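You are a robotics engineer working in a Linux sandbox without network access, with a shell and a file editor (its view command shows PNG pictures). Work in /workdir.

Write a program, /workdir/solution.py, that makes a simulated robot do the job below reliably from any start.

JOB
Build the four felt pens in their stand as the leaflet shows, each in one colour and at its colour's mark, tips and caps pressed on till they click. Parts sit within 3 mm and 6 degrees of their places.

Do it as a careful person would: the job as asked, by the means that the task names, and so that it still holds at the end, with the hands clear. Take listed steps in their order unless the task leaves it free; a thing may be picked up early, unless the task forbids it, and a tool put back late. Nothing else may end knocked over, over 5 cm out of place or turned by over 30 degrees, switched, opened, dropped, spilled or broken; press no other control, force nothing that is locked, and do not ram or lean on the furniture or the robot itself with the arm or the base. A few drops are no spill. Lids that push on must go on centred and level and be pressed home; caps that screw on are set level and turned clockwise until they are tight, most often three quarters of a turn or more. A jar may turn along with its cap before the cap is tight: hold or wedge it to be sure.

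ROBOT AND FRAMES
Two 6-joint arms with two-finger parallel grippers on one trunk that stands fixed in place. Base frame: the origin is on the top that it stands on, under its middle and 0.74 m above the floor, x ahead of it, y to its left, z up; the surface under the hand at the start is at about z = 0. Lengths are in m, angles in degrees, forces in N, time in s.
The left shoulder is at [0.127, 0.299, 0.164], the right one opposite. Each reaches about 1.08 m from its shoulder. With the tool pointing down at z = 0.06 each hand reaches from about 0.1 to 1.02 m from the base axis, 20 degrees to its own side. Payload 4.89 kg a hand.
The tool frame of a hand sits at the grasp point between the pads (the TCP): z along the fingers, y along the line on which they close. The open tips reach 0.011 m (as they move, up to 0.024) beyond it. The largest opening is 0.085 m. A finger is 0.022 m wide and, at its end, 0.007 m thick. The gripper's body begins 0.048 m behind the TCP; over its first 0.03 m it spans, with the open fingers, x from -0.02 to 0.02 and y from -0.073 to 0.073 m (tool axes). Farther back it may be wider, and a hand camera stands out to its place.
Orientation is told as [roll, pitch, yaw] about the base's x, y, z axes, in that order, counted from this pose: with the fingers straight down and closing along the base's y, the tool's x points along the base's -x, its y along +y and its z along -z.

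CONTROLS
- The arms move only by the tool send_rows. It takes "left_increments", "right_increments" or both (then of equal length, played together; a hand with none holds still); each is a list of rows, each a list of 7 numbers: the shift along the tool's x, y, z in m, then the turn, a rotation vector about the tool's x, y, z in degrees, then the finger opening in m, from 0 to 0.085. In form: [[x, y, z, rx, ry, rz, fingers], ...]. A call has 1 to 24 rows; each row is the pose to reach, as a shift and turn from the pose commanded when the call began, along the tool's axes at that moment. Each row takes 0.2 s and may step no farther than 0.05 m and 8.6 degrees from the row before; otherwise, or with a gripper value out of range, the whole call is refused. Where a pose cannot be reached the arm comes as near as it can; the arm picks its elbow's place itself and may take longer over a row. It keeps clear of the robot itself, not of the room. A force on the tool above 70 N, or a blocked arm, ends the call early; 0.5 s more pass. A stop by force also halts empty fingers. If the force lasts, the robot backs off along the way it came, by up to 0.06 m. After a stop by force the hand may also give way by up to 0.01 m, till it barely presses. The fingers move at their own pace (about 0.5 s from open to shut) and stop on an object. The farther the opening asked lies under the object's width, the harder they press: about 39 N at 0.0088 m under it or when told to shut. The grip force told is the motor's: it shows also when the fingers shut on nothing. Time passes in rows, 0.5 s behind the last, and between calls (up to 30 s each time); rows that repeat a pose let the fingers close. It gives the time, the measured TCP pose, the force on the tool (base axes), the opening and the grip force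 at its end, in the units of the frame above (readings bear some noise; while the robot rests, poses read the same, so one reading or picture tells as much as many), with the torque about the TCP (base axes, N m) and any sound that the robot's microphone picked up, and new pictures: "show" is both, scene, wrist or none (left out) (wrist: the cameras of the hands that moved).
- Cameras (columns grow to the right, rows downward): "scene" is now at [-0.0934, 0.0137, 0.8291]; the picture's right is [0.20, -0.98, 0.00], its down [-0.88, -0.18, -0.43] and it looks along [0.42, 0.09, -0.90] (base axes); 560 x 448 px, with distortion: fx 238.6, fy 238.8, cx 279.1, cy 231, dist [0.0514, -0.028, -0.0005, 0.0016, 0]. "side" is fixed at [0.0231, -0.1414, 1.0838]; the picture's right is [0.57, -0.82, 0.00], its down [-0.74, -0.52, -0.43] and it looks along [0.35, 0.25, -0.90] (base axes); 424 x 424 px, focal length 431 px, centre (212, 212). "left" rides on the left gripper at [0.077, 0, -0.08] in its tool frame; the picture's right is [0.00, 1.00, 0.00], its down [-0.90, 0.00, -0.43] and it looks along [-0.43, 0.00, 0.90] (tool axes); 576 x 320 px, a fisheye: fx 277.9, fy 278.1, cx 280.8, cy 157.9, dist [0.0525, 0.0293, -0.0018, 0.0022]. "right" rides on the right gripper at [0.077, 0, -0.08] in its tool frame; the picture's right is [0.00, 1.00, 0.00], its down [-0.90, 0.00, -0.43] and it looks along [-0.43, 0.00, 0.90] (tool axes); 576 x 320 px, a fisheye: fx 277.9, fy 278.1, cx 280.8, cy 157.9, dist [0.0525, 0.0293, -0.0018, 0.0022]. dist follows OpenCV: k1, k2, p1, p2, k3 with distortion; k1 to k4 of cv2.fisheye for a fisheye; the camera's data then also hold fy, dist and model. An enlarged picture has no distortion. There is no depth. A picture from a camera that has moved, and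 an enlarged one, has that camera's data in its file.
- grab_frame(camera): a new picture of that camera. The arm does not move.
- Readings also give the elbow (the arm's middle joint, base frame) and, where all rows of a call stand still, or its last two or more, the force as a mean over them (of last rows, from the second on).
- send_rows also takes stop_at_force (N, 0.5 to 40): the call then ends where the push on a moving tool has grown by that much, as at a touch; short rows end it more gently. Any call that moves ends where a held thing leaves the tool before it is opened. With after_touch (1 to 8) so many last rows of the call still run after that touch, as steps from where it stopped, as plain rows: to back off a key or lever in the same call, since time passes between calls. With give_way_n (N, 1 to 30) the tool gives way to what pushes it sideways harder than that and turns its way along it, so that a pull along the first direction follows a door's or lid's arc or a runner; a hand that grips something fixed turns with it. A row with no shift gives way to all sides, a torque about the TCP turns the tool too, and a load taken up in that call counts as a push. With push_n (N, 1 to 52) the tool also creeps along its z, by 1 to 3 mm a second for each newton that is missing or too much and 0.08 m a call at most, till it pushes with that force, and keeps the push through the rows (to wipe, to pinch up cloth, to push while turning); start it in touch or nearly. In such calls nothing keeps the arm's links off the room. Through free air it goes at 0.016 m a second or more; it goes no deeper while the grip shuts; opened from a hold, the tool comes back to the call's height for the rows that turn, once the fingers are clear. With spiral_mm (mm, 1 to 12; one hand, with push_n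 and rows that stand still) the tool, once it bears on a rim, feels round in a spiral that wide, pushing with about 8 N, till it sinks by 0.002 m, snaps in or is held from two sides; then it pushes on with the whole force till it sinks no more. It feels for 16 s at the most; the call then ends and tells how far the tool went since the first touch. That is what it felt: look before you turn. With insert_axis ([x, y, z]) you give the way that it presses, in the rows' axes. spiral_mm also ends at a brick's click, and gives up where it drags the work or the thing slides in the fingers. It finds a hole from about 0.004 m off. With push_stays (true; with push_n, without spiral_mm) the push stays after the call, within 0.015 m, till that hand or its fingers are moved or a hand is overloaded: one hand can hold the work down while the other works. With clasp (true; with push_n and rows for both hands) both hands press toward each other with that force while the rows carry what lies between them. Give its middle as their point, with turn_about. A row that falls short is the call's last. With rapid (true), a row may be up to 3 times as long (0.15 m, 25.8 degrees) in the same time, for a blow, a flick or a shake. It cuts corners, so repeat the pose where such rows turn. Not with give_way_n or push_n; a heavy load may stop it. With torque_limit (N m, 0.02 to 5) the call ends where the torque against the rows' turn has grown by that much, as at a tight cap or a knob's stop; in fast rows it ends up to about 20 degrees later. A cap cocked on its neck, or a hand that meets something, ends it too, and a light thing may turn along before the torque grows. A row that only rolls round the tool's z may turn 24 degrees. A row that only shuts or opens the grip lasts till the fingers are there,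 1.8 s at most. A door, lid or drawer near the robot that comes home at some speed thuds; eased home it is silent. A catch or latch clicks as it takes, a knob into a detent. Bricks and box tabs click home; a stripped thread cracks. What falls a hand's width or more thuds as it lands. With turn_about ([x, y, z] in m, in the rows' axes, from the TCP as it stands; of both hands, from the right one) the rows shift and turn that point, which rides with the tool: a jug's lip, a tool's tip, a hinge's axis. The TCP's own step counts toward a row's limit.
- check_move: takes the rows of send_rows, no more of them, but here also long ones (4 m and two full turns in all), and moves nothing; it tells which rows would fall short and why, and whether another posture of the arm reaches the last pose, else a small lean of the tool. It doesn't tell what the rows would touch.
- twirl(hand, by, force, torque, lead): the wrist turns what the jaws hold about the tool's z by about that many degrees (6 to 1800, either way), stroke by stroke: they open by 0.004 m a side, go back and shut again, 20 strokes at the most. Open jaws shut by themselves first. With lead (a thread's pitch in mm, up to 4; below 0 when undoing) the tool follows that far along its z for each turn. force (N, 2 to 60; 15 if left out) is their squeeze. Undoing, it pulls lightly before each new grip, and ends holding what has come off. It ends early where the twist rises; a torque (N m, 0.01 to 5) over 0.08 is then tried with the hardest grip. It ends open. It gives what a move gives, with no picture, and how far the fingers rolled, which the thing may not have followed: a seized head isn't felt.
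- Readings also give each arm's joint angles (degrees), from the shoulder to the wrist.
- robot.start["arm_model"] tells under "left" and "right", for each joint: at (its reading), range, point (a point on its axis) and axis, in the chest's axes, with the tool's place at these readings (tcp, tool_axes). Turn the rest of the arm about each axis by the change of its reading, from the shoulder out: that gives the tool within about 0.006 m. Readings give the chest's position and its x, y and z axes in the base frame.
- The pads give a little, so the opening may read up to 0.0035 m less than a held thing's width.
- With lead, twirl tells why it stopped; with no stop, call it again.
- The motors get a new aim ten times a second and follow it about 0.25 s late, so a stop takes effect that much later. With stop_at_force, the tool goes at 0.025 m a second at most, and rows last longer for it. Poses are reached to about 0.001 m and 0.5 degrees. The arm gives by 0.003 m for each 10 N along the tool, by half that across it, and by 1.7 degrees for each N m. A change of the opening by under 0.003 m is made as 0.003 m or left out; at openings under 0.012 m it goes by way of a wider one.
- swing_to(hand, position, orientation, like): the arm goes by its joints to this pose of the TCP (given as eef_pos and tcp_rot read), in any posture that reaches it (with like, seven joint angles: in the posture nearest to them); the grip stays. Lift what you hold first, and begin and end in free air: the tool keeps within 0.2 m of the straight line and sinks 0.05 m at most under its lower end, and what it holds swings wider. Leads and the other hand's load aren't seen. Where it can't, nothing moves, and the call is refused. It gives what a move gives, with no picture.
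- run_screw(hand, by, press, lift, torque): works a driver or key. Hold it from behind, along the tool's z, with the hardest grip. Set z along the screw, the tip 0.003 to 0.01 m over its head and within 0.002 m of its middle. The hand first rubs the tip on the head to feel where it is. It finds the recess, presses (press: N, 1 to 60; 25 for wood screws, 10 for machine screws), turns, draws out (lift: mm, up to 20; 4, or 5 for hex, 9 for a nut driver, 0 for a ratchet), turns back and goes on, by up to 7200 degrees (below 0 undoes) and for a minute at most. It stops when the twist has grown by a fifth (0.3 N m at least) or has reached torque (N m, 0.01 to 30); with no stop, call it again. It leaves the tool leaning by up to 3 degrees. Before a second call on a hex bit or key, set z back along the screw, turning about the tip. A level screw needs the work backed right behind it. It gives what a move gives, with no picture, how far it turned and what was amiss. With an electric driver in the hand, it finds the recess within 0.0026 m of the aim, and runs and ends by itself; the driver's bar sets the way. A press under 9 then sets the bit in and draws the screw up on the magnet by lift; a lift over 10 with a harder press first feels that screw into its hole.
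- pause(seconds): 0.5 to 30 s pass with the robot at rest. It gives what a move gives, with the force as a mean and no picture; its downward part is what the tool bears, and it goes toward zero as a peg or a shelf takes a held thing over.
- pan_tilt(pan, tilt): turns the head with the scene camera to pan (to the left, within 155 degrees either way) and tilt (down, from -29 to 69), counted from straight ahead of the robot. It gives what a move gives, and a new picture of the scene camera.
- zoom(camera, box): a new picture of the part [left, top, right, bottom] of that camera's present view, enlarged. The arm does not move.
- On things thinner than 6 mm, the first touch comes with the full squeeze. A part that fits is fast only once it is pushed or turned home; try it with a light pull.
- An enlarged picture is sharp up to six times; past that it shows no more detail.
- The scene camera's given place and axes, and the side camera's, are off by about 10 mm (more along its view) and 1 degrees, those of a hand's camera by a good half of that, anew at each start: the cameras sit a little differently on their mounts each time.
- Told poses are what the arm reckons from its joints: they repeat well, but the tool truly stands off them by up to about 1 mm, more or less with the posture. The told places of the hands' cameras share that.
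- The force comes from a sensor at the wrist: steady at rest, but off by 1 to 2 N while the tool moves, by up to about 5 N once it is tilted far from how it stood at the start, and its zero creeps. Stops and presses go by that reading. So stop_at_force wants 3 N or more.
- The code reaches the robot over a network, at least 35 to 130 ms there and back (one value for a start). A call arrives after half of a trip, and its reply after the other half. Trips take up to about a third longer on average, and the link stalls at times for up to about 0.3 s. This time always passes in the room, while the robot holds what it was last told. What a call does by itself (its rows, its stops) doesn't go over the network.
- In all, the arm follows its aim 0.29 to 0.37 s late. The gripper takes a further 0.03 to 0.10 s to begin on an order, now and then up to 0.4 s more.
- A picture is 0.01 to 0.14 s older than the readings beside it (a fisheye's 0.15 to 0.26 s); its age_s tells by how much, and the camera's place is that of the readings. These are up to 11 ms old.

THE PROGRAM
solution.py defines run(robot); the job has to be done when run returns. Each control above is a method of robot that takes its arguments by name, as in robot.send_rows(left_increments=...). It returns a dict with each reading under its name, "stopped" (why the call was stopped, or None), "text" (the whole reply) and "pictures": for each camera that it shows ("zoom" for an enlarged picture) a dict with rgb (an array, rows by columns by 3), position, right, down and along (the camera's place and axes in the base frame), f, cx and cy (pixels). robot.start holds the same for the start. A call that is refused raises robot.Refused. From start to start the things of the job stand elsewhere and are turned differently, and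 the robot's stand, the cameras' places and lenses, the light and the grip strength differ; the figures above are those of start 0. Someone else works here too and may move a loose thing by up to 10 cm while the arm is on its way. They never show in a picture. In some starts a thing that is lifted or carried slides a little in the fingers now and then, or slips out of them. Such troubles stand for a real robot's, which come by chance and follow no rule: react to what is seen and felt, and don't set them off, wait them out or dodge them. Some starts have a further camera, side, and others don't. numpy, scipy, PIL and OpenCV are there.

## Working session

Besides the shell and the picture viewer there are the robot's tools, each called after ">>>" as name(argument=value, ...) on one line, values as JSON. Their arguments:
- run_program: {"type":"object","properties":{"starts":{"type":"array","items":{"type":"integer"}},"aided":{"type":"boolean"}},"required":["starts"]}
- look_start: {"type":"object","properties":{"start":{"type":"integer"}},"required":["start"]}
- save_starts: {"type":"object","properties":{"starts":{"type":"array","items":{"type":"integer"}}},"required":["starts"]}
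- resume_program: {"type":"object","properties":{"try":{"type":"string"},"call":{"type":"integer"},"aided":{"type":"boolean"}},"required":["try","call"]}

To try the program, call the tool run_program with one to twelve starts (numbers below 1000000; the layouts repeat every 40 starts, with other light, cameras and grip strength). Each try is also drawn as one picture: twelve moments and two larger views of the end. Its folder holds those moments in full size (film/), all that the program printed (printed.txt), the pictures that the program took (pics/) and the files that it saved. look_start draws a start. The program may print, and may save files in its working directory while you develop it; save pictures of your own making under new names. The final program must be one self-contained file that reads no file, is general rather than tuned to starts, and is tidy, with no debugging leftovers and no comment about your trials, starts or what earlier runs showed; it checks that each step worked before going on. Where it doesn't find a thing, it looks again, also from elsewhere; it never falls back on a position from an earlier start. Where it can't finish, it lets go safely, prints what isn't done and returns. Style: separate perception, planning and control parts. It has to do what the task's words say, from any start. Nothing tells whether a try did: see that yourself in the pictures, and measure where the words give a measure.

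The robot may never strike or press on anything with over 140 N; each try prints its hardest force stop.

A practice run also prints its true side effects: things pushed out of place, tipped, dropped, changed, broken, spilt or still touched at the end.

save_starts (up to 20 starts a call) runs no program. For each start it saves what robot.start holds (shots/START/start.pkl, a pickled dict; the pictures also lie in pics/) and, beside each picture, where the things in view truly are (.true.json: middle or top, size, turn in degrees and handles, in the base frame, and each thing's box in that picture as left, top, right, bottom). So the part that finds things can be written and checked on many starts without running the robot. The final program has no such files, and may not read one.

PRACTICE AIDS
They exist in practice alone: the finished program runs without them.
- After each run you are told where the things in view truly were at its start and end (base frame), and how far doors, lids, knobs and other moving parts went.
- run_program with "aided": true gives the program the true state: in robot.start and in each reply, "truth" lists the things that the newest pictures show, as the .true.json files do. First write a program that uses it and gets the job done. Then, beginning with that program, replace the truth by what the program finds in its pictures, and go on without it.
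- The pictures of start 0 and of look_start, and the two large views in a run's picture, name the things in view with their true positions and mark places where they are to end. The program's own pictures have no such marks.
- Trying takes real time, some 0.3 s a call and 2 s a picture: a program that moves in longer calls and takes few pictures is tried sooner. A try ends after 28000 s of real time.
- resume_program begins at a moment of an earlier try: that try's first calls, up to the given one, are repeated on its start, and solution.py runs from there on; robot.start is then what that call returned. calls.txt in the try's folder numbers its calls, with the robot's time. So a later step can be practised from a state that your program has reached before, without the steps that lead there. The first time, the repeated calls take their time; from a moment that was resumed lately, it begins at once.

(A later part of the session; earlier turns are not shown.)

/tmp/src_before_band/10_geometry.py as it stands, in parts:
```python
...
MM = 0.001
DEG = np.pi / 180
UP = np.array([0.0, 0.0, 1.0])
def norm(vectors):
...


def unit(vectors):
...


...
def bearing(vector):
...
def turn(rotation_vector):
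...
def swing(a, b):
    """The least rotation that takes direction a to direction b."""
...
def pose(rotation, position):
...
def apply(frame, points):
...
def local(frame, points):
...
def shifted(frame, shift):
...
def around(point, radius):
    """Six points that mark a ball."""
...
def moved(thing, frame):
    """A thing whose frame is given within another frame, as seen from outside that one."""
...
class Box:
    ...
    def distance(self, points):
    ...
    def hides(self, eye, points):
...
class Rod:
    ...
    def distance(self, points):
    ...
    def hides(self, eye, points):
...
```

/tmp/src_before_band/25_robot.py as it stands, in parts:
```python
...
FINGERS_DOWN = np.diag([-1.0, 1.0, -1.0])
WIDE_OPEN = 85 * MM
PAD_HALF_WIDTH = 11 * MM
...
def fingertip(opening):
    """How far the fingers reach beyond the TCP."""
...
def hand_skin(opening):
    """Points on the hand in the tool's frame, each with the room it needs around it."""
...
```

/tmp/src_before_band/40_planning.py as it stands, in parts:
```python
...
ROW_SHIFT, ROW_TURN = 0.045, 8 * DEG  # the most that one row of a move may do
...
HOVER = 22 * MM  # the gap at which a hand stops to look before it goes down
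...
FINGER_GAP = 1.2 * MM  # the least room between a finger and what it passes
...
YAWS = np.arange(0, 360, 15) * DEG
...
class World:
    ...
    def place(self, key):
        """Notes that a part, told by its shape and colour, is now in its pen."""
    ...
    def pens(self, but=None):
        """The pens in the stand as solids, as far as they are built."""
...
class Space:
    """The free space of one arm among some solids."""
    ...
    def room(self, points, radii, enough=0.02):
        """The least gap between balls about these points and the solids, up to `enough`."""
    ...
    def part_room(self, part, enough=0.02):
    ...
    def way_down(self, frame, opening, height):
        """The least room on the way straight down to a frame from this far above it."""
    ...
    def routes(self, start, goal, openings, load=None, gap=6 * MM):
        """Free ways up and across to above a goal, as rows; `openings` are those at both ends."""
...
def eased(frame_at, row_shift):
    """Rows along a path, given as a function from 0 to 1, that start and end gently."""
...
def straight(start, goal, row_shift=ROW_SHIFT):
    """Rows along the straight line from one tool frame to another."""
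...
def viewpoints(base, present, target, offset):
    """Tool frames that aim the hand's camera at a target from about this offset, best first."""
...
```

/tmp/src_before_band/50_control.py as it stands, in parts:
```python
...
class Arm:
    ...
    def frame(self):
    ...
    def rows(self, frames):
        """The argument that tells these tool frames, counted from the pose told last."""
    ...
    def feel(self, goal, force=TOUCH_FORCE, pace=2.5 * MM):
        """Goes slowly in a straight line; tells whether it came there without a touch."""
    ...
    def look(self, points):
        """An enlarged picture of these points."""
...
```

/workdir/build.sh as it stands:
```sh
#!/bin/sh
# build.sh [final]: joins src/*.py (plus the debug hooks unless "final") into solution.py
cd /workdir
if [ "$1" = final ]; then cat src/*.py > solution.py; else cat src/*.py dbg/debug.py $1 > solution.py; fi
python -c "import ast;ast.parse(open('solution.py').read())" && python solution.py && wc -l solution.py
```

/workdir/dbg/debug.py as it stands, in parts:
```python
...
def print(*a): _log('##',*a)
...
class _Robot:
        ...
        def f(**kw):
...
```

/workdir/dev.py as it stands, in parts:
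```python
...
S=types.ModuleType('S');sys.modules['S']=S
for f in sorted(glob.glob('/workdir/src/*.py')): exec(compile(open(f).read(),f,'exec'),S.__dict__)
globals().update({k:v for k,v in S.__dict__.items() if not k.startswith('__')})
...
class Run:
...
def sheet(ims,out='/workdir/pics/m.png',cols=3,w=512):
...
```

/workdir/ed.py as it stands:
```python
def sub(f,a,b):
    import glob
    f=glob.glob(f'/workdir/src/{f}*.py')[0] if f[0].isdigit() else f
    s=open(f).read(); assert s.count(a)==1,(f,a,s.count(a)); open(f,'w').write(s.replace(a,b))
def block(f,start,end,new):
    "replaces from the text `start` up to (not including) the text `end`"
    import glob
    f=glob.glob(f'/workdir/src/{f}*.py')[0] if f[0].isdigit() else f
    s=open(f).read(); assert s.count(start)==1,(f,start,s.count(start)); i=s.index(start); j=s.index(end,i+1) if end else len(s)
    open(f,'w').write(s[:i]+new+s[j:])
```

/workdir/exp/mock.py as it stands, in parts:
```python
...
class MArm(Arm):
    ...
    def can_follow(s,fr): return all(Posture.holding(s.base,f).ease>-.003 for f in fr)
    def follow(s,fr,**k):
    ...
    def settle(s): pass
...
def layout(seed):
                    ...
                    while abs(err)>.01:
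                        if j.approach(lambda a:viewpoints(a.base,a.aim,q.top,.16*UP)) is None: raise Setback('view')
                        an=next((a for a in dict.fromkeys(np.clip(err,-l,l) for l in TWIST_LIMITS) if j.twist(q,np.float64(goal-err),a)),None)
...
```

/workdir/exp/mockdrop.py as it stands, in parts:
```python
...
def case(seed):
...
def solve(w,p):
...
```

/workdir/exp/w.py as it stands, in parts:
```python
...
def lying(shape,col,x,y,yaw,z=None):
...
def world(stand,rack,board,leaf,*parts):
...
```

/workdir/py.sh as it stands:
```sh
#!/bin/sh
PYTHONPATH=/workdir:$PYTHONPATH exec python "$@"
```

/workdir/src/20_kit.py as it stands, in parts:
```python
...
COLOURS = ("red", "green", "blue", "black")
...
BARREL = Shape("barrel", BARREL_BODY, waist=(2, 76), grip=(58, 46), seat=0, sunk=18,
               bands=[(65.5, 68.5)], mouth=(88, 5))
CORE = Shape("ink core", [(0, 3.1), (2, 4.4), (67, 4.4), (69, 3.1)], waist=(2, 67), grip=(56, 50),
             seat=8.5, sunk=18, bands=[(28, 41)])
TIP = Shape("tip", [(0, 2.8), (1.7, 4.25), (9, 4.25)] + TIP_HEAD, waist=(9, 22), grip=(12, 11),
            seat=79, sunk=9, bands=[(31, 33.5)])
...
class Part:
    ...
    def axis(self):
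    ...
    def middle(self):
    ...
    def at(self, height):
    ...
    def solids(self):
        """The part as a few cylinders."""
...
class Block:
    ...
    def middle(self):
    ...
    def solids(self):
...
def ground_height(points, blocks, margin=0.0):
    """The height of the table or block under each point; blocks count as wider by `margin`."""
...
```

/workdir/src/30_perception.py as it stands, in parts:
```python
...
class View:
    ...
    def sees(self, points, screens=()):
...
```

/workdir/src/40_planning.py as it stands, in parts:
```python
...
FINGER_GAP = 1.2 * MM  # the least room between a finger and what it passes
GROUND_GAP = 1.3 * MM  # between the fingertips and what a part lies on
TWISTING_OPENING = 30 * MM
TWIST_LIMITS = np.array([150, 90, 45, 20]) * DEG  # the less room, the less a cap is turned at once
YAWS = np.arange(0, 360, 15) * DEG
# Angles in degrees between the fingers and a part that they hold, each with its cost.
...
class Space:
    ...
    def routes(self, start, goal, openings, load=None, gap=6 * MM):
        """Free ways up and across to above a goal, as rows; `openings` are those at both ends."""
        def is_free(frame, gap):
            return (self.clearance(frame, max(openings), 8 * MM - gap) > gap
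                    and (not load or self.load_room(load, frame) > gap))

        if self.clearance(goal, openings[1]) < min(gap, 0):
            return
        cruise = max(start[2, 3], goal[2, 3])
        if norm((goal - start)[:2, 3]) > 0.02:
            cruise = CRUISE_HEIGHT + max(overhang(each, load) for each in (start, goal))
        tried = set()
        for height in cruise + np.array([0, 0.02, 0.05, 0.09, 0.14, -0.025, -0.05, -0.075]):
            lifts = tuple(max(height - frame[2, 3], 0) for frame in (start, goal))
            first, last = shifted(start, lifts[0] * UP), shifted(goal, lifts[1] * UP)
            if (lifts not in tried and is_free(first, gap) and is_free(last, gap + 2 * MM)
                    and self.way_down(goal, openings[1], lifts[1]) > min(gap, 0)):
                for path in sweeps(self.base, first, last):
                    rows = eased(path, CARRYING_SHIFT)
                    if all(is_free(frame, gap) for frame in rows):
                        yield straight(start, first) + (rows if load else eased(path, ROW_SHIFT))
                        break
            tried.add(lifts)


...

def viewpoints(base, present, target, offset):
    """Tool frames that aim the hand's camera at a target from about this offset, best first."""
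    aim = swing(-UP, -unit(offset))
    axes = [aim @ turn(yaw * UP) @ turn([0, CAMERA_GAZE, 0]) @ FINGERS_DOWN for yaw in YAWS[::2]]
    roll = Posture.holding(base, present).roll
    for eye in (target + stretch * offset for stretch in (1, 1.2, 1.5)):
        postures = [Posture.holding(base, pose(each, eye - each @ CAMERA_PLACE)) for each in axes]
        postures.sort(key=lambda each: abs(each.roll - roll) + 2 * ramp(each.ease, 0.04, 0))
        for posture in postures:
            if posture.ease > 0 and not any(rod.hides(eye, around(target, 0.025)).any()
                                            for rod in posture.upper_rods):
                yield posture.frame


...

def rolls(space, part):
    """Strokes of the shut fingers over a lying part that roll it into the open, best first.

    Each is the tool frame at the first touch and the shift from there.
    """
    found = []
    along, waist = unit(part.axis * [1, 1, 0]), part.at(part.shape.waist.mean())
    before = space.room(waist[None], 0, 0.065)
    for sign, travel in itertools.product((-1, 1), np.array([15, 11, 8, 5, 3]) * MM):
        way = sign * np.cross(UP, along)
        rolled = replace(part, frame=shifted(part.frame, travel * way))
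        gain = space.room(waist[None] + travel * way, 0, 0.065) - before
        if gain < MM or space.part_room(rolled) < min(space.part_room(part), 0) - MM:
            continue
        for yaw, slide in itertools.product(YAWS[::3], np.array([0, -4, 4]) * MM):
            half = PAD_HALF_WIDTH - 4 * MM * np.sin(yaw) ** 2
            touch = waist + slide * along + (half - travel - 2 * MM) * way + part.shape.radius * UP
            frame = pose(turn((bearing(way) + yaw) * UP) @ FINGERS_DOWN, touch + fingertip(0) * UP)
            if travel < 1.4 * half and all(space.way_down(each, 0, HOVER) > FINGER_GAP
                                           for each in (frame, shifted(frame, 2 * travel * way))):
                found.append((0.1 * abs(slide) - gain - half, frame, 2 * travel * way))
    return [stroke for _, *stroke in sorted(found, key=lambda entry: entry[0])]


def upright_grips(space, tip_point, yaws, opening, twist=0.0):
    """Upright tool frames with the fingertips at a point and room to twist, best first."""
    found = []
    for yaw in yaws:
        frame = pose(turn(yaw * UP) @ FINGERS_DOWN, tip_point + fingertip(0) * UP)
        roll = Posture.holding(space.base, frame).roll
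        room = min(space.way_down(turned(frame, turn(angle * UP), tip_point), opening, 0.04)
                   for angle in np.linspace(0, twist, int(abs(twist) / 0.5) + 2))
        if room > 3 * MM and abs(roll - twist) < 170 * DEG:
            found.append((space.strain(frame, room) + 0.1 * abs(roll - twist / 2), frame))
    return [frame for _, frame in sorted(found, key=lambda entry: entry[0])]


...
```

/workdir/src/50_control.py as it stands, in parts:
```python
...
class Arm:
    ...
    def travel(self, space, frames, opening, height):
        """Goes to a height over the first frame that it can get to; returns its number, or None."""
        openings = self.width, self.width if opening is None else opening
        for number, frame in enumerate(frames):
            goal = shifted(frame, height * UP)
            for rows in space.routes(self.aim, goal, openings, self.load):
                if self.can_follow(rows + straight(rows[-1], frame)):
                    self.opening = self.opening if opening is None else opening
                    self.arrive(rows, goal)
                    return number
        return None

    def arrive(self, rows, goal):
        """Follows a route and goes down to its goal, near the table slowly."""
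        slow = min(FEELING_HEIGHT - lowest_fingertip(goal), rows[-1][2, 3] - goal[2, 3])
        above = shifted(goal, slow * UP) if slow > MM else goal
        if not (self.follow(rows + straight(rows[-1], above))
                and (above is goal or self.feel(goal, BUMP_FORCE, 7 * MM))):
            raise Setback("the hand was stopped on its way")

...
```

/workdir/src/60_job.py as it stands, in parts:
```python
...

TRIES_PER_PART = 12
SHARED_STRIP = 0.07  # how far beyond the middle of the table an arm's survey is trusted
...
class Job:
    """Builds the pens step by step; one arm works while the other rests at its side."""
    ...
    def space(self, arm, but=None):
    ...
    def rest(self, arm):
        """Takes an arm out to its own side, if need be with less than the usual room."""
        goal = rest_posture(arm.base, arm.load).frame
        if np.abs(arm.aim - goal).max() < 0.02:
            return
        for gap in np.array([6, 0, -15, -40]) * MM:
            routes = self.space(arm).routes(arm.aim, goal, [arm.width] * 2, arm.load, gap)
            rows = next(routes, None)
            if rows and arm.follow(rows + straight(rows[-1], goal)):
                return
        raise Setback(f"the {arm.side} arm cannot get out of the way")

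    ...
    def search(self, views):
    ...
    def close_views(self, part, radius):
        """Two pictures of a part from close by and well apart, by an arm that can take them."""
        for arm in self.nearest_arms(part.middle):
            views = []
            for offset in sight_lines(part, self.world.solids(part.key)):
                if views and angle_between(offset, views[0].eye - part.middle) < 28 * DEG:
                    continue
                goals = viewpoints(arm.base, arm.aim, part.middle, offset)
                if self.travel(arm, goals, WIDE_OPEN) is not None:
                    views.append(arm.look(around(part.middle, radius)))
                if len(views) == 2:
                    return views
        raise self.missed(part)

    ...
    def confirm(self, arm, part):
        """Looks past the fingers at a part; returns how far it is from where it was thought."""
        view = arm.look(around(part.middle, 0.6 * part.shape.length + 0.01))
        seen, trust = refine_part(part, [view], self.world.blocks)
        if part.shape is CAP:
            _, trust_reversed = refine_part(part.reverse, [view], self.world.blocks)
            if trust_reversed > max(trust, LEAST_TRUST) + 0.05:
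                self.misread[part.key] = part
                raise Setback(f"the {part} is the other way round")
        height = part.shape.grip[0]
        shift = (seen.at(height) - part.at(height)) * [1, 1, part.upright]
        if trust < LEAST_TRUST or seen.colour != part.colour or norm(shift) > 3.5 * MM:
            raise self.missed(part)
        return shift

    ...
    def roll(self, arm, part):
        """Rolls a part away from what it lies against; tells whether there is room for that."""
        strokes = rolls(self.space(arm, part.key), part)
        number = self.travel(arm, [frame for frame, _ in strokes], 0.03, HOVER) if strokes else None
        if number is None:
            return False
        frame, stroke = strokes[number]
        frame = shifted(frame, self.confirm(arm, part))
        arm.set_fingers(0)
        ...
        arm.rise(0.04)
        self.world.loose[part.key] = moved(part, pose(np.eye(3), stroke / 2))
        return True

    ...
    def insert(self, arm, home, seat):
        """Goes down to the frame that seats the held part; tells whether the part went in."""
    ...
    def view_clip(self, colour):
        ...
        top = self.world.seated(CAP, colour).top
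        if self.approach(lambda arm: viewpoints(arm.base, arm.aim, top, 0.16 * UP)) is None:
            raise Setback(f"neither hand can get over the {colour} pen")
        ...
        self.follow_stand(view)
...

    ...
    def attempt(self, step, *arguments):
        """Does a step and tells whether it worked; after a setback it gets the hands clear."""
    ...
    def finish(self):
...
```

```bash
cd /workdir && cat > exp/mocknear.py <<'E'
"parts dropped on or beside the stand: mocknear.py SEED0 SEED1 | mocknear.py - SEEDS..."
import sys;sys.path.insert(0,'/workdir/exp')
from mockdrop import *
def near(seed):
    w,p=case(seed);g=np.random.default_rng(seed+9000);shape=p.shape;del w.loose[p.key];sp=Space(BASE['left'],w.solids());top=seed%20>=16
    while 1:
        xy=apply(w.stand.frame,[g.uniform(-.14,.14),g.uniform(-.07,.07),0]);h=ground_height(xy,w.blocks,-.003)
        yaw=g.uniform(-180,180) if g.random()<.5 else bearing(w.stand.frame[:3,0])/DEG+90*g.integers(4)+g.normal(0,6)
        p=lying(shape,'red',*xy[:2]*1e3,yaw,1e3*(shape.radius+h))
        if (h>.025)==top and sp.part_room(moved(p,pose(np.eye(3),2*MM*UP)))>0 and (top or Space(BASE['left'],w.stand.solids).part_room(p)<.012): break
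    w.loose[p.key]=p;return w,p
if __name__=='__main__':
    ok=[]
    for seed in (map(int,sys.argv[2:]) if sys.argv[1]=='-' else range(int(sys.argv[1]),int(sys.argv[2]))):
        w,p=near(seed);r=solve(w,p)
        if 'FAIL' in r:
            q=w.loose.get(p.key,p);print(seed,p.shape.name,r[5:40],(local(w.stand.frame,q.middle)*1e3).round(),round(bearing(q.axis@w.stand.frame[:3,:3])/DEG),'at',(q.middle[:2]*1e3).round(),flush=True)
        else: ok.append(f'{seed}:{r}')
    print(len(ok),'ok',*(ok if sys.argv[1]=='-' else ()))
E
(timeout 570 ./py.sh exp/mocknear.py 0 60 > /tmp/a.txt 2>&1 & timeout 570 ./py.sh exp/mocknear.py 60 120 > /tmp/b.txt 2>&1; wait); cat /tmp/a.txt /tmp/b.txt
```

```text
3 cap roll there is no room to take the r [136.  -1.   9.] 73 at [258. 232.]
10 tip  there is no room to take the red t [124.  -8.   7.] 87 at [153.  42.]
17 ink core  there is no room to take the red i [-69.  28.  34.] 177 at [242. 106.]
18 tip  there is no room to take the red t [ 82. -15.  37.] -32 at [183.  30.]
23 cap  there is no room to take the red c [118.  34.   9.] -80 at [ 240. -110.]
24 barrel rollroll there is no room to take t [10. 80.  9.] 12 at [294. 218.]
38 tip  there is no room to take the red t [-95.   8.  37.] 82 at [237. 123.]
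42 tip roll there is no room to take the r [-31.  54.   7.] 9 at [350.  73.]
58 tip  there is no room to take the red t [15. 33. 37.] -5 at [354.  81.]
51 ok
62 tip  there is no room to take the red t [82. 50.  7.] 26 at [333.  -8.]
66 tip  there is no room to take the red t [-114.  -40.    7.] 128 at [ 208. -122.]
69 ink core  there is no room to take the red i [-51.  44.   4.] -180 at [352.  32.]
78 tip  there is no room to take the red t [29. 32. 37.] 4 at [296. 104.]
87 cap  there is no room to take the red c [118. -10.   9.] 86 at [434.  24.]
92 barrel roll there is no room to take the r [-127.   20.    9.] 85 at [215. 185.]
93 ink core  there is no room to take the red i [-107.  -46.    4.] 2 at [132.  27.]
95 cap  there is no room to take the red c [129.  33.   9.] 84 at [445. -12.]
114 tip  there is no room to take the red t [112.  61.   7.] -90 at [240. 148.]
118 tip  there is no room to take the red t [ 74. -16.  37.] 28 at [299. -61.]
50 ok
```

```bash
cd /workdir && cp -r src /tmp/src_033 && python - <<'E'
from ed import *
block('40','def rolls(space, part):','def upright_grips','''def rolling_strokes(part, way, travel, lean):
    """Strokes that roll a part this far along `way`, with the hand leaning that way.

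    Each is a cost, the tool frame at the first touch and the shift from there.
    """
    shape, tilt = part.shape, turn(lean * np.cross(UP, way))
    for yaw, slide, late in itertools.product(YAWS[::3], np.array([0, -4, 4]) * MM, (0, 1)):
        half = PAD_HALF_WIDTH - 4 * MM * np.sin(yaw) ** 2
        ahead = 3 * MM - half if late else half - travel - 2 * MM
        lowest = shape.radius * (1 + np.cos(lean)) - (ahead + travel + half) * np.sin(lean)
        if travel < 1.4 * half and lowest > 3 * MM and (lean or not late):
            offset = tilt @ (ahead * way + (shape.radius + fingertip(0)) * UP)
            frame = pose(tilt @ turn((bearing(-way) + yaw) * UP) @ FINGERS_DOWN,
                         part.at(shape.waist.mean() + slide) + offset)
            yield 0.1 * abs(slide) + 0.02 * lean - half, frame, travel * (way + tilt @ way)


def rolls(space, part):
    """Strokes of the shut fingers over a lying part that roll it into the open, best first."""
    found = []
    waist = part.at(part.shape.waist.mean())[None]
    for sign, travel in itertools.product((-1, 1), np.array([15, 11, 8, 5, 3]) * MM):
        way = sign * unit(np.cross(UP, part.axis))
        rolled = replace(part, frame=shifted(part.frame, travel * way))
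        gain = space.room(waist + travel * way, 0, 0.065) - space.room(waist, 0, 0.065)
        if gain > MM and space.part_room(rolled) > min(space.part_room(part), 0) - MM:
            found += [(cost - gain, frame, shift) for lean in ROLLING_LEANS
                      for cost, frame, shift in rolling_strokes(part, way, travel, lean)]
    for _, frame, shift in sorted(found, key=lambda entry: entry[0]):
        ends = frame, shifted(frame, shift)
        if all(space.way_down(end, 0, HOVER) > FINGER_GAP for end in ends):
            yield frame, shift


''')
sub('40','YAWS = np.arange','ROLLING_LEANS = np.array([0, 12, 24, 36]) * DEG\nYAWS = np.arange')
sub('60','strokes = rolls(self.space(arm, part.key), part)','strokes = list(itertools.islice(rolls(self.space(arm, part.key), part), 40))')
E
(timeout 570 ./py.sh exp/mocknear.py - 3 10 17 18 23 24 38 42 58 > /tmp/a.txt 2>&1 & timeout 570 ./py.sh exp/mocknear.py - 62 66 69 78 87 92 93 95 114 118 > /tmp/b.txt 2>&1; wait); cat /tmp/a.txt /tmp/b.txt
```

```text
3 cap roll there is no room to take the r [136.  -1.   9.] 73 at [258. 232.]
17 ink core  there is no room to take the red i [-69.  28.  34.] 177 at [242. 106.]
18 tip  there is no room to take the red t [ 82. -15.  37.] -32 at [183.  30.]
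24 barrel rollroll there is no room to take t [10. 80.  9.] 12 at [294. 218.]
38 tip  there is no room to take the red t [-95.   8.  37.] 82 at [237. 123.]
42 tip rollrollrollroll there is no room t [-37.  93.   3.] 9 at [374. 104.]
3 ok 10:rollLlayL 23:rollrollrollRlayR 58:rollrollLlayL
66 tip  there is no room to take the red t [-114.  -40.    7.] 128 at [ 208. -122.]
87 cap  there is no room to take the red c [118. -10.   9.] 86 at [434.  24.]
92 barrel roll there is no room to take the r [-127.   20.    9.] 85 at [215. 185.]
93 ink core  there is no room to take the red i [-107.  -46.    4.] 2 at [132.  27.]
95 cap rollrollroll there is no room to ta [145.  31.   8.] 84 at [455. -24.]
118 tip  there is no room to take the red t [ 74. -16.  37.] 28 at [299. -61.]
4 ok 62:rollrollrollL 69:rollrollrollLelayR 78:rollrollrollLlayR 114:rollrollLlayL
```

```bash
cd /workdir && python - <<'E'
from ed import *
sub('40','''    found = []
    waist = part.at(part.shape.waist.mean())[None]
''','''    def openness(shift):
        waist = part.at(part.shape.waist.mean())[None] + shift
        return sum(space.room(waist + height * UP, 0, 0.065) for height in (0, 0.06))

    found = []
''')
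sub('40','gain = space.room(waist + travel * way, 0, 0.065) - space.room(waist, 0, 0.065)','gain = openness(travel * way) - openness(0)')
sub('40','itertools.product(YAWS[::3], np.array([0, -4, 4])','itertools.product(YAWS[::2], np.array([0, -4, 4])')
sub('60','pose(np.eye(3), stroke / 2)','pose(np.eye(3), stroke * [0.5, 0.5, 0])')
E
(timeout 570 ./py.sh exp/mocknear.py - 3 10 17 18 23 24 38 42 58 > /tmp/a.txt 2>&1 & timeout 570 ./py.sh exp/mocknear.py - 62 66 69 78 87 92 93 95 114 118 > /tmp/b.txt 2>&1; wait); cat /tmp/a.txt /tmp/b.txt
cat > exp/h25.py <<'E'
import sys;sys.path.insert(0,'/workdir/exp')
from mocknear import *
ims=[]
for seed in map(int,sys.argv[1:]):
    w,p=near(seed);t=np.arange(-.14,.14,.001);x,y=np.meshgrid(p.middle[0]-t,p.middle[1]-t,indexing='ij');im=np.full(x.shape+(3,),255,np.uint8)
    for z,c in ((.004,200),(.025,150),(.05,40)):
        P=np.stack([x,y,x*0+z],-1).reshape(-1,3);im[(np.min([s.distance(P) for s in w.solids(p.key)],axis=0)<0).reshape(x.shape)]=c
    P=np.stack([x,y,x*0+p.middle[2]],-1).reshape(-1,3);im[(np.min([s.distance(P) for s in p.solids],axis=0)<0).reshape(x.shape)]=(0,0,255);im[:2]=im[:,:2]=0
    cv2.putText(im,str(seed),(5,25),0,.8,(255,0,0),2);ims.append(im)
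sheet(ims,cols=4,w=240)
E
./py.sh exp/h25.py $(cat /tmp/a.txt /tmp/b.txt | grep -v ' ok' | cut -d' ' -f1)
```

```text
3 cap roll there is no room to take the r [136.  -1.   9.] 73 at [258. 232.]
8 ok 10:rollLlayL 17:rollrollLelayL 18:rollrollrollLlayL 23:rollrollrollRlayR 24:rollrollLlayL 38:rollrollrollLlayL 42:rollrollrollL 58:rollrollLlayL
66 tip  there is no room to take the red t [-114.  -40.    7.] 128 at [ 208. -122.]
87 cap roll there is no room to take the r [123. -10.   9.] 86 at [439.  23.]
92 barrel roll there is no room to take the r [-127.   20.    9.] 85 at [215. 185.]
93 ink core  there is no room to take the red i [-107.  -46.    4.] 2 at [132.  27.]
95 cap rollroll there is no room to take t [148.  31.   9.] 84 at [457. -26.]
5 ok 62:rollrollL 69:rollrollrollLelayR 78:rollrollLlayR 114:rollrollrollLlayL 118:rollrollRlayR
```

View /workdir/pics/m.png

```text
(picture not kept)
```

```bash
cd /workdir && python - <<'E'
from ed import *
sub('40','''        """Free ways up and across to above a goal, as rows; `openings` are those at both ends."""
''','''        """Free ways to above a goal, each as the frame to rise to and the rows across from there.

        `openings` are those of the fingers at both ends.
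        """
''')
sub('40','yield straight(start, first) + (rows if load else eased(path, ROW_SHIFT))','yield first, rows if load else eased(path, ROW_SHIFT)')
sub('40','''def viewpoints(base, present, target, offset):
    """Tool frames that aim the hand's camera at a target from about this offset, best first."""
    aim = swing(-UP, -unit(offset))
''','''def viewpoints(space, present, target, offset):
    """Tool frames that aim the hand's camera at a target from about this offset, best first."""
    base, aim = space.base, swing(-UP, -unit(offset))
    hand, rooms = hand_skin(WIDE_OPEN)
''')
sub('40','''            if posture.ease > 0 and not any(rod.hides(eye, around(target, 0.025)).any()
                                            for rod in posture.upper_rods):
                yield posture.frame
''','''            hidden = any(rod.hides(eye, around(target, 0.025)).any() for rod in posture.upper_rods)
            if (posture.ease > 0 and not hidden
                    and space.room(apply(posture.frame, hand), rooms) > VIEWING_GAP):
                yield posture.frame
''')
sub('40','GROUND_GAP = ','VIEWING_GAP = 18 * MM  # the same for a hand that only goes to look\nGROUND_GAP = ')
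sub('60','viewpoints(arm.base, arm.aim, part.middle, offset)','viewpoints(self.space(arm), arm.aim, part.middle, offset)')
sub('60','viewpoints(arm.base, arm.aim, top, 0.16 * UP)','viewpoints(self.space(arm), arm.aim, top, 0.16 * UP)')
sub('exp/mock.py','viewpoints(a.base,','viewpoints(j.space(a),')
sub('60','''            rows = next(routes, None)
            if rows and arm.follow(rows + straight(rows[-1], goal)):
''','''            raised, rows = next(routes, (None, None))
            if rows and arm.go_over(raised, rows, goal):
''')
sub('50','''            for rows in space.routes(self.aim, goal, openings, self.load):
                if self.can_follow(rows + straight(rows[-1], frame)):
                    self.opening = self.opening if opening is None else opening
                    self.arrive(rows, goal)
                    return number
        return None

    def arrive(self, rows, goal):
''','''            for raised, rows in space.routes(self.aim, goal, openings, self.load):
                if self.can_follow(straight(self.aim, raised) + rows + straight(rows[-1], frame)):
                    self.arrive(raised, rows, goal, opening)
                    return number
        return None

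    def go_over(self, raised, rows, goal, opening=None):
        """Goes up, across and down without cutting the corners; tells whether it came to the end.

        The fingers take their new opening only once the hand is up.
        """
        if raised[2, 3] > self.aim[2, 3] + MM and not self.follow(straight(self.aim, raised)):
            return False
        self.opening = self.opening if opening is None else opening
        return self.follow(rows + 2 * rows[-1:] + straight(rows[-1], goal))

    def arrive(self, raised, rows, goal, opening):
''')
sub('50','self.follow(rows + straight(rows[-1], above))','self.go_over(raised, rows, above, opening)')
sub('60','TRIES_PER_PART = 12','TRIES_PER_PART = 20')
sub('60','''        """Looks past the fingers at a part; returns how far it is from where it was thought."""
        view = arm.look(around(part.middle, 0.6 * part.shape.length + 0.01))
''','''        """Looks past the fingers at a part; returns how far it is from where it was thought.

        If something hides the part from there, the fingers have to tell by feel.
        """
        view = arm.look(around(part.middle, 0.6 * part.shape.length + 0.01))
        view.fingers += self.world.pens()
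        if not (part.upright or view.sees(part.middle[None], self.world.stand.solids)[0]):
            return np.zeros(3)
''')
E
./build.sh; awk 'length>100' src/*.py
(timeout 575 ./py.sh exp/mocknear.py 0 100 > /tmp/a.txt 2>&1 & timeout 575 ./py.sh exp/mock.py 0 30 > /tmp/b.txt 2>&1; wait); cat /tmp/a.txt; cut -c1-170 /tmp/b.txt
```

```text
2579 solution.py
3 cap roll there is no room to take the r [136.  -1.   9.] 73 at [258. 232.]
66 tip  there is no room to take the red t [-114.  -40.    7.] 128 at [ 208. -122.]
87 cap roll there is no room to take the r [123. -10.   9.] 86 at [439.  23.]
0 13s R RlayR R R Lt Rt Rt Rt
1 13s R R R L Rtt Rt Rt Lt
2 16s R RlayR RlayL R Rt Rtt Lt Rt
3 27s L L R L RlayLt rollRelayRt Rtt Rt
4 26s RlayR rollrollL R R Rt Rt Rt Rtt
5 26s L R R rollR Lt Rt RlayRt Rt
6 16s R L R R Rt Rt Lt Lt
7 17s R R R RlayR Rtt Rt Rt Rt
8 20s RlayR RlayR L L Rt Rtt Rt Lt
9 27s R RlayR LlayR R Lt RlayRt Rtt Lt
10 20s RlayR R LlayR R RelayRt Rt Rt Rtt
11 19s rollRlayR R R R Rt Rt Rt Rt
12 17s rollR R R R Rt Rt Rt RlayRt
13 20s R RlayR R LlayL Rt RlayRt RelayRt Lt
14 17s rollR R L R Rt Rt Rt Rt
15 25s L R later R FAIL( there is no room to take the blue tip [ 181.8 -335.4    6.7] 120 board [ 265. -255.]) Rt Rt Rt Rt
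16 25s RlayR L RlayR RlayR RlayLt Rt Rt Rt
17 23s R L L R Rt Rt Lt RelayRt
18 31s later L R RlayR R Lt Rt Rt Lt
19 17s L R RlayR LlayR Rt Rt Rt Lt
20 18s R RlayR R R Rt Rt Rt RlayRt
21 16s L L RlayR R Rt Rt Rt Rt
22 21s L R R R Rt RlayRt Lt Rt
23 18s RlayR R RlayR R Rt Rt Rt Rt
24 19s R R L R Rt Rt Rt RelayRt
25 33s R R R RlayL Rt Rt RlayRt Lt
26 32s rollRlayLlayL R R L Ltt Rt Rt Rt
```

```bash
cd /workdir && mkdir -p /tmp/old && sed "s#/workdir/src/#/tmp/src_033/#" dev.py > /tmp/old/dev.py && sed 's/viewpoints(j.space(a),/viewpoints(a.base,/' exp/mock.py > /tmp/old/mock.py && (cd /tmp/old && timeout 200 python mock.py 15 16); ls dbg; cat > dbg/resume263.py <<'E'


# ---- practice harness: goes on from the moment of 033_start263 at which the tip lay by the stand
def _run(robot):
    robot.start={**robot.start,'arm_model':{s:{'point':[[.06,y,0]]} for s,y in(('left',.42),('right',-.42))}} if 'arm_model' not in robot.start else robot.start
    job=Job(robot)
    for arm in job.arms:
        b,c=_CAL[arm.side];arm.camera.balance=np.array(b,np.float32);arm.camera.correction=np.array(c);arm.settle()
    w=job.world;w.walls=np.array(_WALLS)
    w.built={c:[BARREL,CORE]+[TIP]*(c!='green') for c in COLOURS};job.done={(s,c) for c in COLOURS for s in w.built[c]};job.stale=True
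    for _ in range(8):
        job.attempt(job.advance,TIP,'green')
        if (TIP,'green') in job.done: break
    job.finish()
E
cat > /tmp/c.py <<'E'
from dev import *
R=Run('033_start263');print('_CAL=',{k:(c.balance.tolist(),c.correction.tolist()) for k,c in R.cams.items()})
l=next(l for l in open('runs/033_start263/log.txt') if ' walls ' in l);print('_WALLS=',[float(x)/1e3 for x in re.search(r'\[(.*)\]',l)[1].split()])
E
./py.sh /tmp/c.py >> dbg/resume263.py; ./build.sh dbg/resume263.py; sed -n 798,803p runs/033_start263/calls.txt
```

```text
15 17s L R rollrollR R Rt Rt Rt Rt
debug.py
2595 solution.py
798 1379.3 s check_move
799 1382.0 s send_rows
800 1383.1 s pause
801 1383.1 s zoom
802 1409.8 s send_rows
803 1414.7 s send_rows
```

>>> resume_program(try="033_start263", call=800)

```text
start 263: the program ran to its end; ended at 1385 s after 4 calls; force stops 0; side effects: none; picture: runs/034_start263/film.png
truly, at the start (base frame, m): pen stand middle [0.303, 0.108, 0.015], turned 7.0 degrees; felt pen barrel middle [0.334, 0.318, 0.048], turned -105.0 degrees; ink core middle [0.287, 0.389, 0.039], turned -105.0 degrees; felt pen barrel middle [0.363, 0.426, 0.048], turned -105.0 degrees; ink core middle [0.257, 0.281, 0.039], turned -105.0 degrees; felt pen barrel middle [0.319, 0.264, 0.048], turned -105.0 degrees; ink core middle [0.302, 0.443, 0.039], turned -105.0 degrees; felt pen barrel middle [0.349, 0.372, 0.048], turned -105.0 degrees; ink core middle [0.272, 0.335, 0.039], turned -105.0 degrees; felt pen tip middle [0.23, -0.239, 0.007], turned -127.0 degrees; felt pen cap middle [0.395, -0.171, 0.008], turned 177.0 degrees; felt pen tip middle [0.235, -0.192, 0.007], turned -49.0 degrees; felt pen cap middle [0.32, -0.022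, 0.008], turned 105.0 degrees; felt pen tip middle [0.234, -0.151, 0.007], turned -56.0 degrees; felt pen cap middle [0.334, -0.17, 0.025], turned -60.0 degrees; felt pen tip middle [0.215, -0.101, 0.007], turned -13.0 degrees
truly, at the end (base frame, m): pen stand middle [0.29, 0.101, 0.015], turned 5.0 degrees; felt pen barrel middle [0.212, 0.102, 0.048], turned -35.0 degrees; ink core middle [0.212, 0.102, 0.047], turned 120.0 degrees; felt pen barrel middle [0.264, 0.107, 0.048], turned -45.0 degrees; ink core middle [0.263, 0.107, 0.047], turned -82.0 degrees; felt pen barrel middle [0.316, 0.112, 0.048], turned -36.0 degrees; ink core middle [0.316, 0.111, 0.047], turned -18.0 degrees; felt pen barrel middle [0.367, 0.116, 0.048], turned -45.0 degrees; ink core middle [0.368, 0.116, 0.047], turned 66.0 degrees; felt pen tip middle [0.383, 0.16, 0.007], turned 108.0 degrees; felt pen cap middle [0.395, -0.171, 0.008], turned 177.0 degrees; felt pen tip middle [0.264, 0.106, 0.103], turned -46.0 degrees; felt pen cap middle [0.32, -0.022, 0.008], turned 105.0 degrees; felt pen tip middle [0.316, 0.111, 0.103], turned -50.0 degrees; felt pen cap middle [0.334, -0.17, 0.025], turned -60.0 degrees; felt pen tip middle [0.367, 0.116, 0.103], turned -91.0 degrees
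1385s c4 z-1 CRASH p)
             ~~~~~~~~~~^^^^^
  File "solution.py", line 1986, in space
    return Space(arm.base, self.world.solids(but) + rest_posture(other.base, other.load).solids)
                           ~~~~~~~~~~~~~~~~~^^^^^
  File "solution.py", line 1344, in solids
    return [*fixtures(self.walls), *self.pens(but),
                                    ~~~~~~~~~^^^^^
  File "solution.py", line 1339, in pens
    for solid in self.seated(shape, colour).solids]
                 ~~~~~~~~~~~^^^^^^^^^^^^^^^
  File "solution.py", line 1322, in seated
    return self.stand.seated(shape, colour, self.holes[colour])
           ^^^^^^^^^^^^^^^^^
AttributeError: 'NoneType' object has no attribute 'seated'
 (0 setbacks, cpu 0)
```

```bash
cd /workdir && python - <<'E'
from ed import *
sub('40','itertools.product(YAWS[::2], np.array([0, -4, 4])','itertools.product(YAWS, np.array([0, -4, 4])')
sub('dbg/resume263.py','w.walls=np.array(_WALLS)\n','''w.walls=np.array(_WALLS);mk=lambda K,x,y,a:K(pose(turn(a*DEG*UP),[x*MM,y*MM,0]))
    w.stand,w.rack,w.board,w.leaflet=mk(Stand,289.8,102.4,5.1),mk(Rack,309.7,354.4,74.6),mk(Board,314.9,-154.3,-90.1),mk(Leaflet,521.4,181.9,1);w.holes=dict(green=0,red=1,black=2,blue=3)
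''')
E
./build.sh dbg/resume263.py; timeout 300 ./py.sh exp/mock.py 15 16
```

```text
2596 solution.py
15 36s L R later R FAIL( there is no room to take the blue tip [ 180.1 -336.4    6.7] 120 board [ 265. -255.]) Rt Rt Rt Rt
```

>>> resume_program(try="033_start263", call=800)

```text
start 263: the program ran to its end; ended at 1645 s after 150 calls; force stops 0; side effects: none; picture: runs/035_start263/film.png
truly, at the start (base frame, m): pen stand middle [0.303, 0.108, 0.015], turned 7.0 degrees; felt pen barrel middle [0.334, 0.318, 0.048], turned -105.0 degrees; ink core middle [0.287, 0.389, 0.039], turned -105.0 degrees; felt pen barrel middle [0.363, 0.426, 0.048], turned -105.0 degrees; ink core middle [0.257, 0.281, 0.039], turned -105.0 degrees; felt pen barrel middle [0.319, 0.264, 0.048], turned -105.0 degrees; ink core middle [0.302, 0.443, 0.039], turned -105.0 degrees; felt pen barrel middle [0.349, 0.372, 0.048], turned -105.0 degrees; ink core middle [0.272, 0.335, 0.039], turned -105.0 degrees; felt pen tip middle [0.23, -0.239, 0.007], turned -127.0 degrees; felt pen cap middle [0.395, -0.171, 0.008], turned 177.0 degrees; felt pen tip middle [0.235, -0.192, 0.007], turned -49.0 degrees; felt pen cap middle [0.32, -0.022, 0.008], turned 105.0 degrees; felt pen tip middle [0.234, -0.151, 0.007], turned -56.0 degrees; felt pen cap middle [0.334, -0.17, 0.025], turned -60.0 degrees; felt pen tip middle [0.215, -0.101, 0.007], turned -13.0 degrees
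truly, at the end (base frame, m): pen stand middle [0.29, 0.101, 0.015], turned 5.0 degrees; felt pen barrel middle [0.212, 0.103, 0.048], turned -36.0 degrees; felt pen barrel middle [0.264, 0.107, 0.048], turned -45.0 degrees; felt pen barrel middle [0.316, 0.112, 0.048], turned -36.0 degrees; felt pen barrel middle [0.368, 0.116, 0.048], turned -45.0 degrees; felt pen tip middle [0.212, 0.102, 0.103], turned -74.0 degrees; felt pen cap middle [0.395, -0.171, 0.008], turned 177.0 degrees; felt pen tip middle [0.264, 0.106, 0.103], turned -46.0 degrees; felt pen cap middle [0.32, -0.022, 0.008], turned 105.0 degrees; felt pen tip middle [0.316, 0.111, 0.103], turned -50.0 degrees; felt pen cap middle [0.334, -0.17, 0.025], turned -60.0 degrees; felt pen tip middle [0.367, 0.116, 0.103], turned -91.0 degrees; felt pen cap middle [0.392, -0.264, 0.019], turned 93.0 degrees; barrel block middle [0.31, 0.353, 0.011], turned -105.0 degrees; yellow t-shirt middle [0.232, 0.684, 0.035], its own corners (two of the hem, then the upper outer ends) [[0.207, 0.744, 0.001], [0.254, 0.693, 0.001], [0.22, 0.58, 0.002], [0.192, 0.66, 0.001]], the middle of its top edge [0.211, 0.668, 0.077], 17% lying open; pen leaflet middle [0.616, 0.181, 0.133], turned -90.0 degrees
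1645s c150 z17 Not fitted: red cap, green cap, blue cap, black cap. (0 setbacks, cpu 30)
```

```bash
cd /workdir && grep -E 'inspect|confirm|gap|roll|pick True|insert|##' runs/035_start263/log.txt | cut -c1-130; cat > exp/h26.py <<'E'
import sys;sys.path.insert(0,'/workdir/exp')
from mock import *
w=layout(15);p=w.loose[TIP,'blue'];print([(str(q),q.middle*1e3) for q in w.loose.values() if q.shape is TIP]);w.place((TIP,'red'));w.place((TIP,'green'))
for n in range(3):
    print(p.middle*1e3)
    for side in('right','left'):
        sp=space(w,side,p.key);t0=time.time();S_=list(itertools.islice(rolls(sp,p),40))
        print(side,f'{time.time()-t0:.0f}s room',round(sp.part_room(p)*1e3,1),len(S_),sorted({(round(norm(s)*500),round(np.arccos(min(1,-f[2,2]))/DEG),round(bearing(s)/DEG)) for f,s in S_}),[sp.room(p.at(.0155)[None]+h*UP,0,.065).__round__(4) for h in(0,.06)])
        if S_: break
    if not S_: break
    p=moved(p,pose(np.eye(3),S_[0][1]*[.5,.5,0]))
E
./py.sh exp/h26.py; sed "s#sys.path.insert(0,'/workdir/exp')##" exp/h26.py > /tmp/old/h26.py; cd /tmp/old && python h26.py
```

```text
1491s c58 z9 inspect green tip [381.9 161.3 6.4] yaw 18 pitch -1.3 moved [-0.2 -0.6 -0.3]
1507s c64 z10   confirm left green tip [-0.6 0.0 0.0] 0.95 tilt 24 open [30.0]
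1513s c68 z10   gap [-1.3] F [-0.7 -0.3 2.0] stand 0.74 [-0.7 -0.4 -0.3]
1519s c71 z10 roll True green tip
1532s c82 z12 inspect green tip [378.6 171.4 6.3] yaw 18 pitch -1.0 moved [-0.1 0.1 -0.1]
1547s c89 z13   confirm left green tip [0.2 0.3 0.0] 0.91 tilt 21 open [15.8]
1555s c94 z13 pick True left green tip w [13.2] [-20.0 0.5 30.4][0.94 -0.01 -0.34]
1583s c112 z15 inspect green tip [420.0 220.3 6.0] yaw 58 pitch -0.1 moved [0.0 0.3 -0.7]
1600s c120 z16   confirm left green tip [0.7 -0.1 0.0] 0.98 tilt 45 open [25.3]
1611s c127 z16 pick True left green tip w [13.2] [5.0 0.2 32.0][-0.71 -0.00 -0.70]
1636s c146 z17 insert True green tip off [-0.5 0.5 0.6] F [0.7 0.7 0.2]
1645s c150 z17 ## Not fitted: red cap, green cap, blue cap, black cap.
[('black tip', array([ 134.1, -147.6,    6.7])), ('red tip', array([ 166.1, -200.3,    6.7])), ('green tip', array([ 162. , -255. ,    6.7])), ('blue tip', array([ 184.4, -333.9,    6.7]))]
[ 184.4 -333.9    6.7]
right 1s room 2.7 0 [] [np.float64(0.0136), np.float64(0.0525)]
left 5s room 2.7 8 [(3, 0, -150), (5, 0, -150)] [np.float64(0.0136), np.float64(0.0525)]
[ 180.1 -336.4    6.7]
right 1s room 7.0 0 [] [np.float64(0.0179), np.float64(0.0538)]
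left 5s room 7.0 0 [] [np.float64(0.0179), np.float64(0.0538)]
[('black tip', array([ 134.1, -147.6,    6.7])), ('red tip', array([ 166.1, -200.3,    6.7])), ('green tip', array([ 162. , -255. ,    6.7])), ('blue tip', array([ 184.4, -333.9,    6.7]))]
[ 184.4 -333.9    6.7]
right 0s room 2.7 0 [] [np.float64(0.0136), np.float64(0.0525)]
left 0s room 2.7 8 [(3, 0, -150), (5, 0, -150)] [np.float64(0.0136), np.float64(0.0525)]
[ 181.8 -335.4    6.7]
right 0s room 5.3 0 [] [np.float64(0.0162), np.float64(0.0532)]
left 0s room 5.3 1 [(3, 0, -150)] [np.float64(0.0162), np.float64(0.0532)]
[ 179.2 -336.9    6.7]
right 0s room 7.9 0 [] [np.float64(0.0188), np.float64(0.0541)]
left 0s room 7.9 0 [] [np.float64(0.0188), np.float64(0.0541)]
```

```bash
cd /workdir && ./build.sh final && wc -l solution.py && awk 'length>100' solution.py | head && grep -n -i -E "debug|rec\.pkl|log\.txt|open\(|start [0-9]|run [0-9]|trial" solution.py | head -20; ls runs | tail -20
```

```text
2508 solution.py
2508 solution.py
032_start221
032_start224
033_start204
033_start247
033_start251
033_start254
033_start256
033_start257
033_start263
033_start90
034_start263
035_start263
good_022.py
good_024.py
good_025.py
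good_027.py
good_029.py
good_030.py
good_031.py
good_032.py
```

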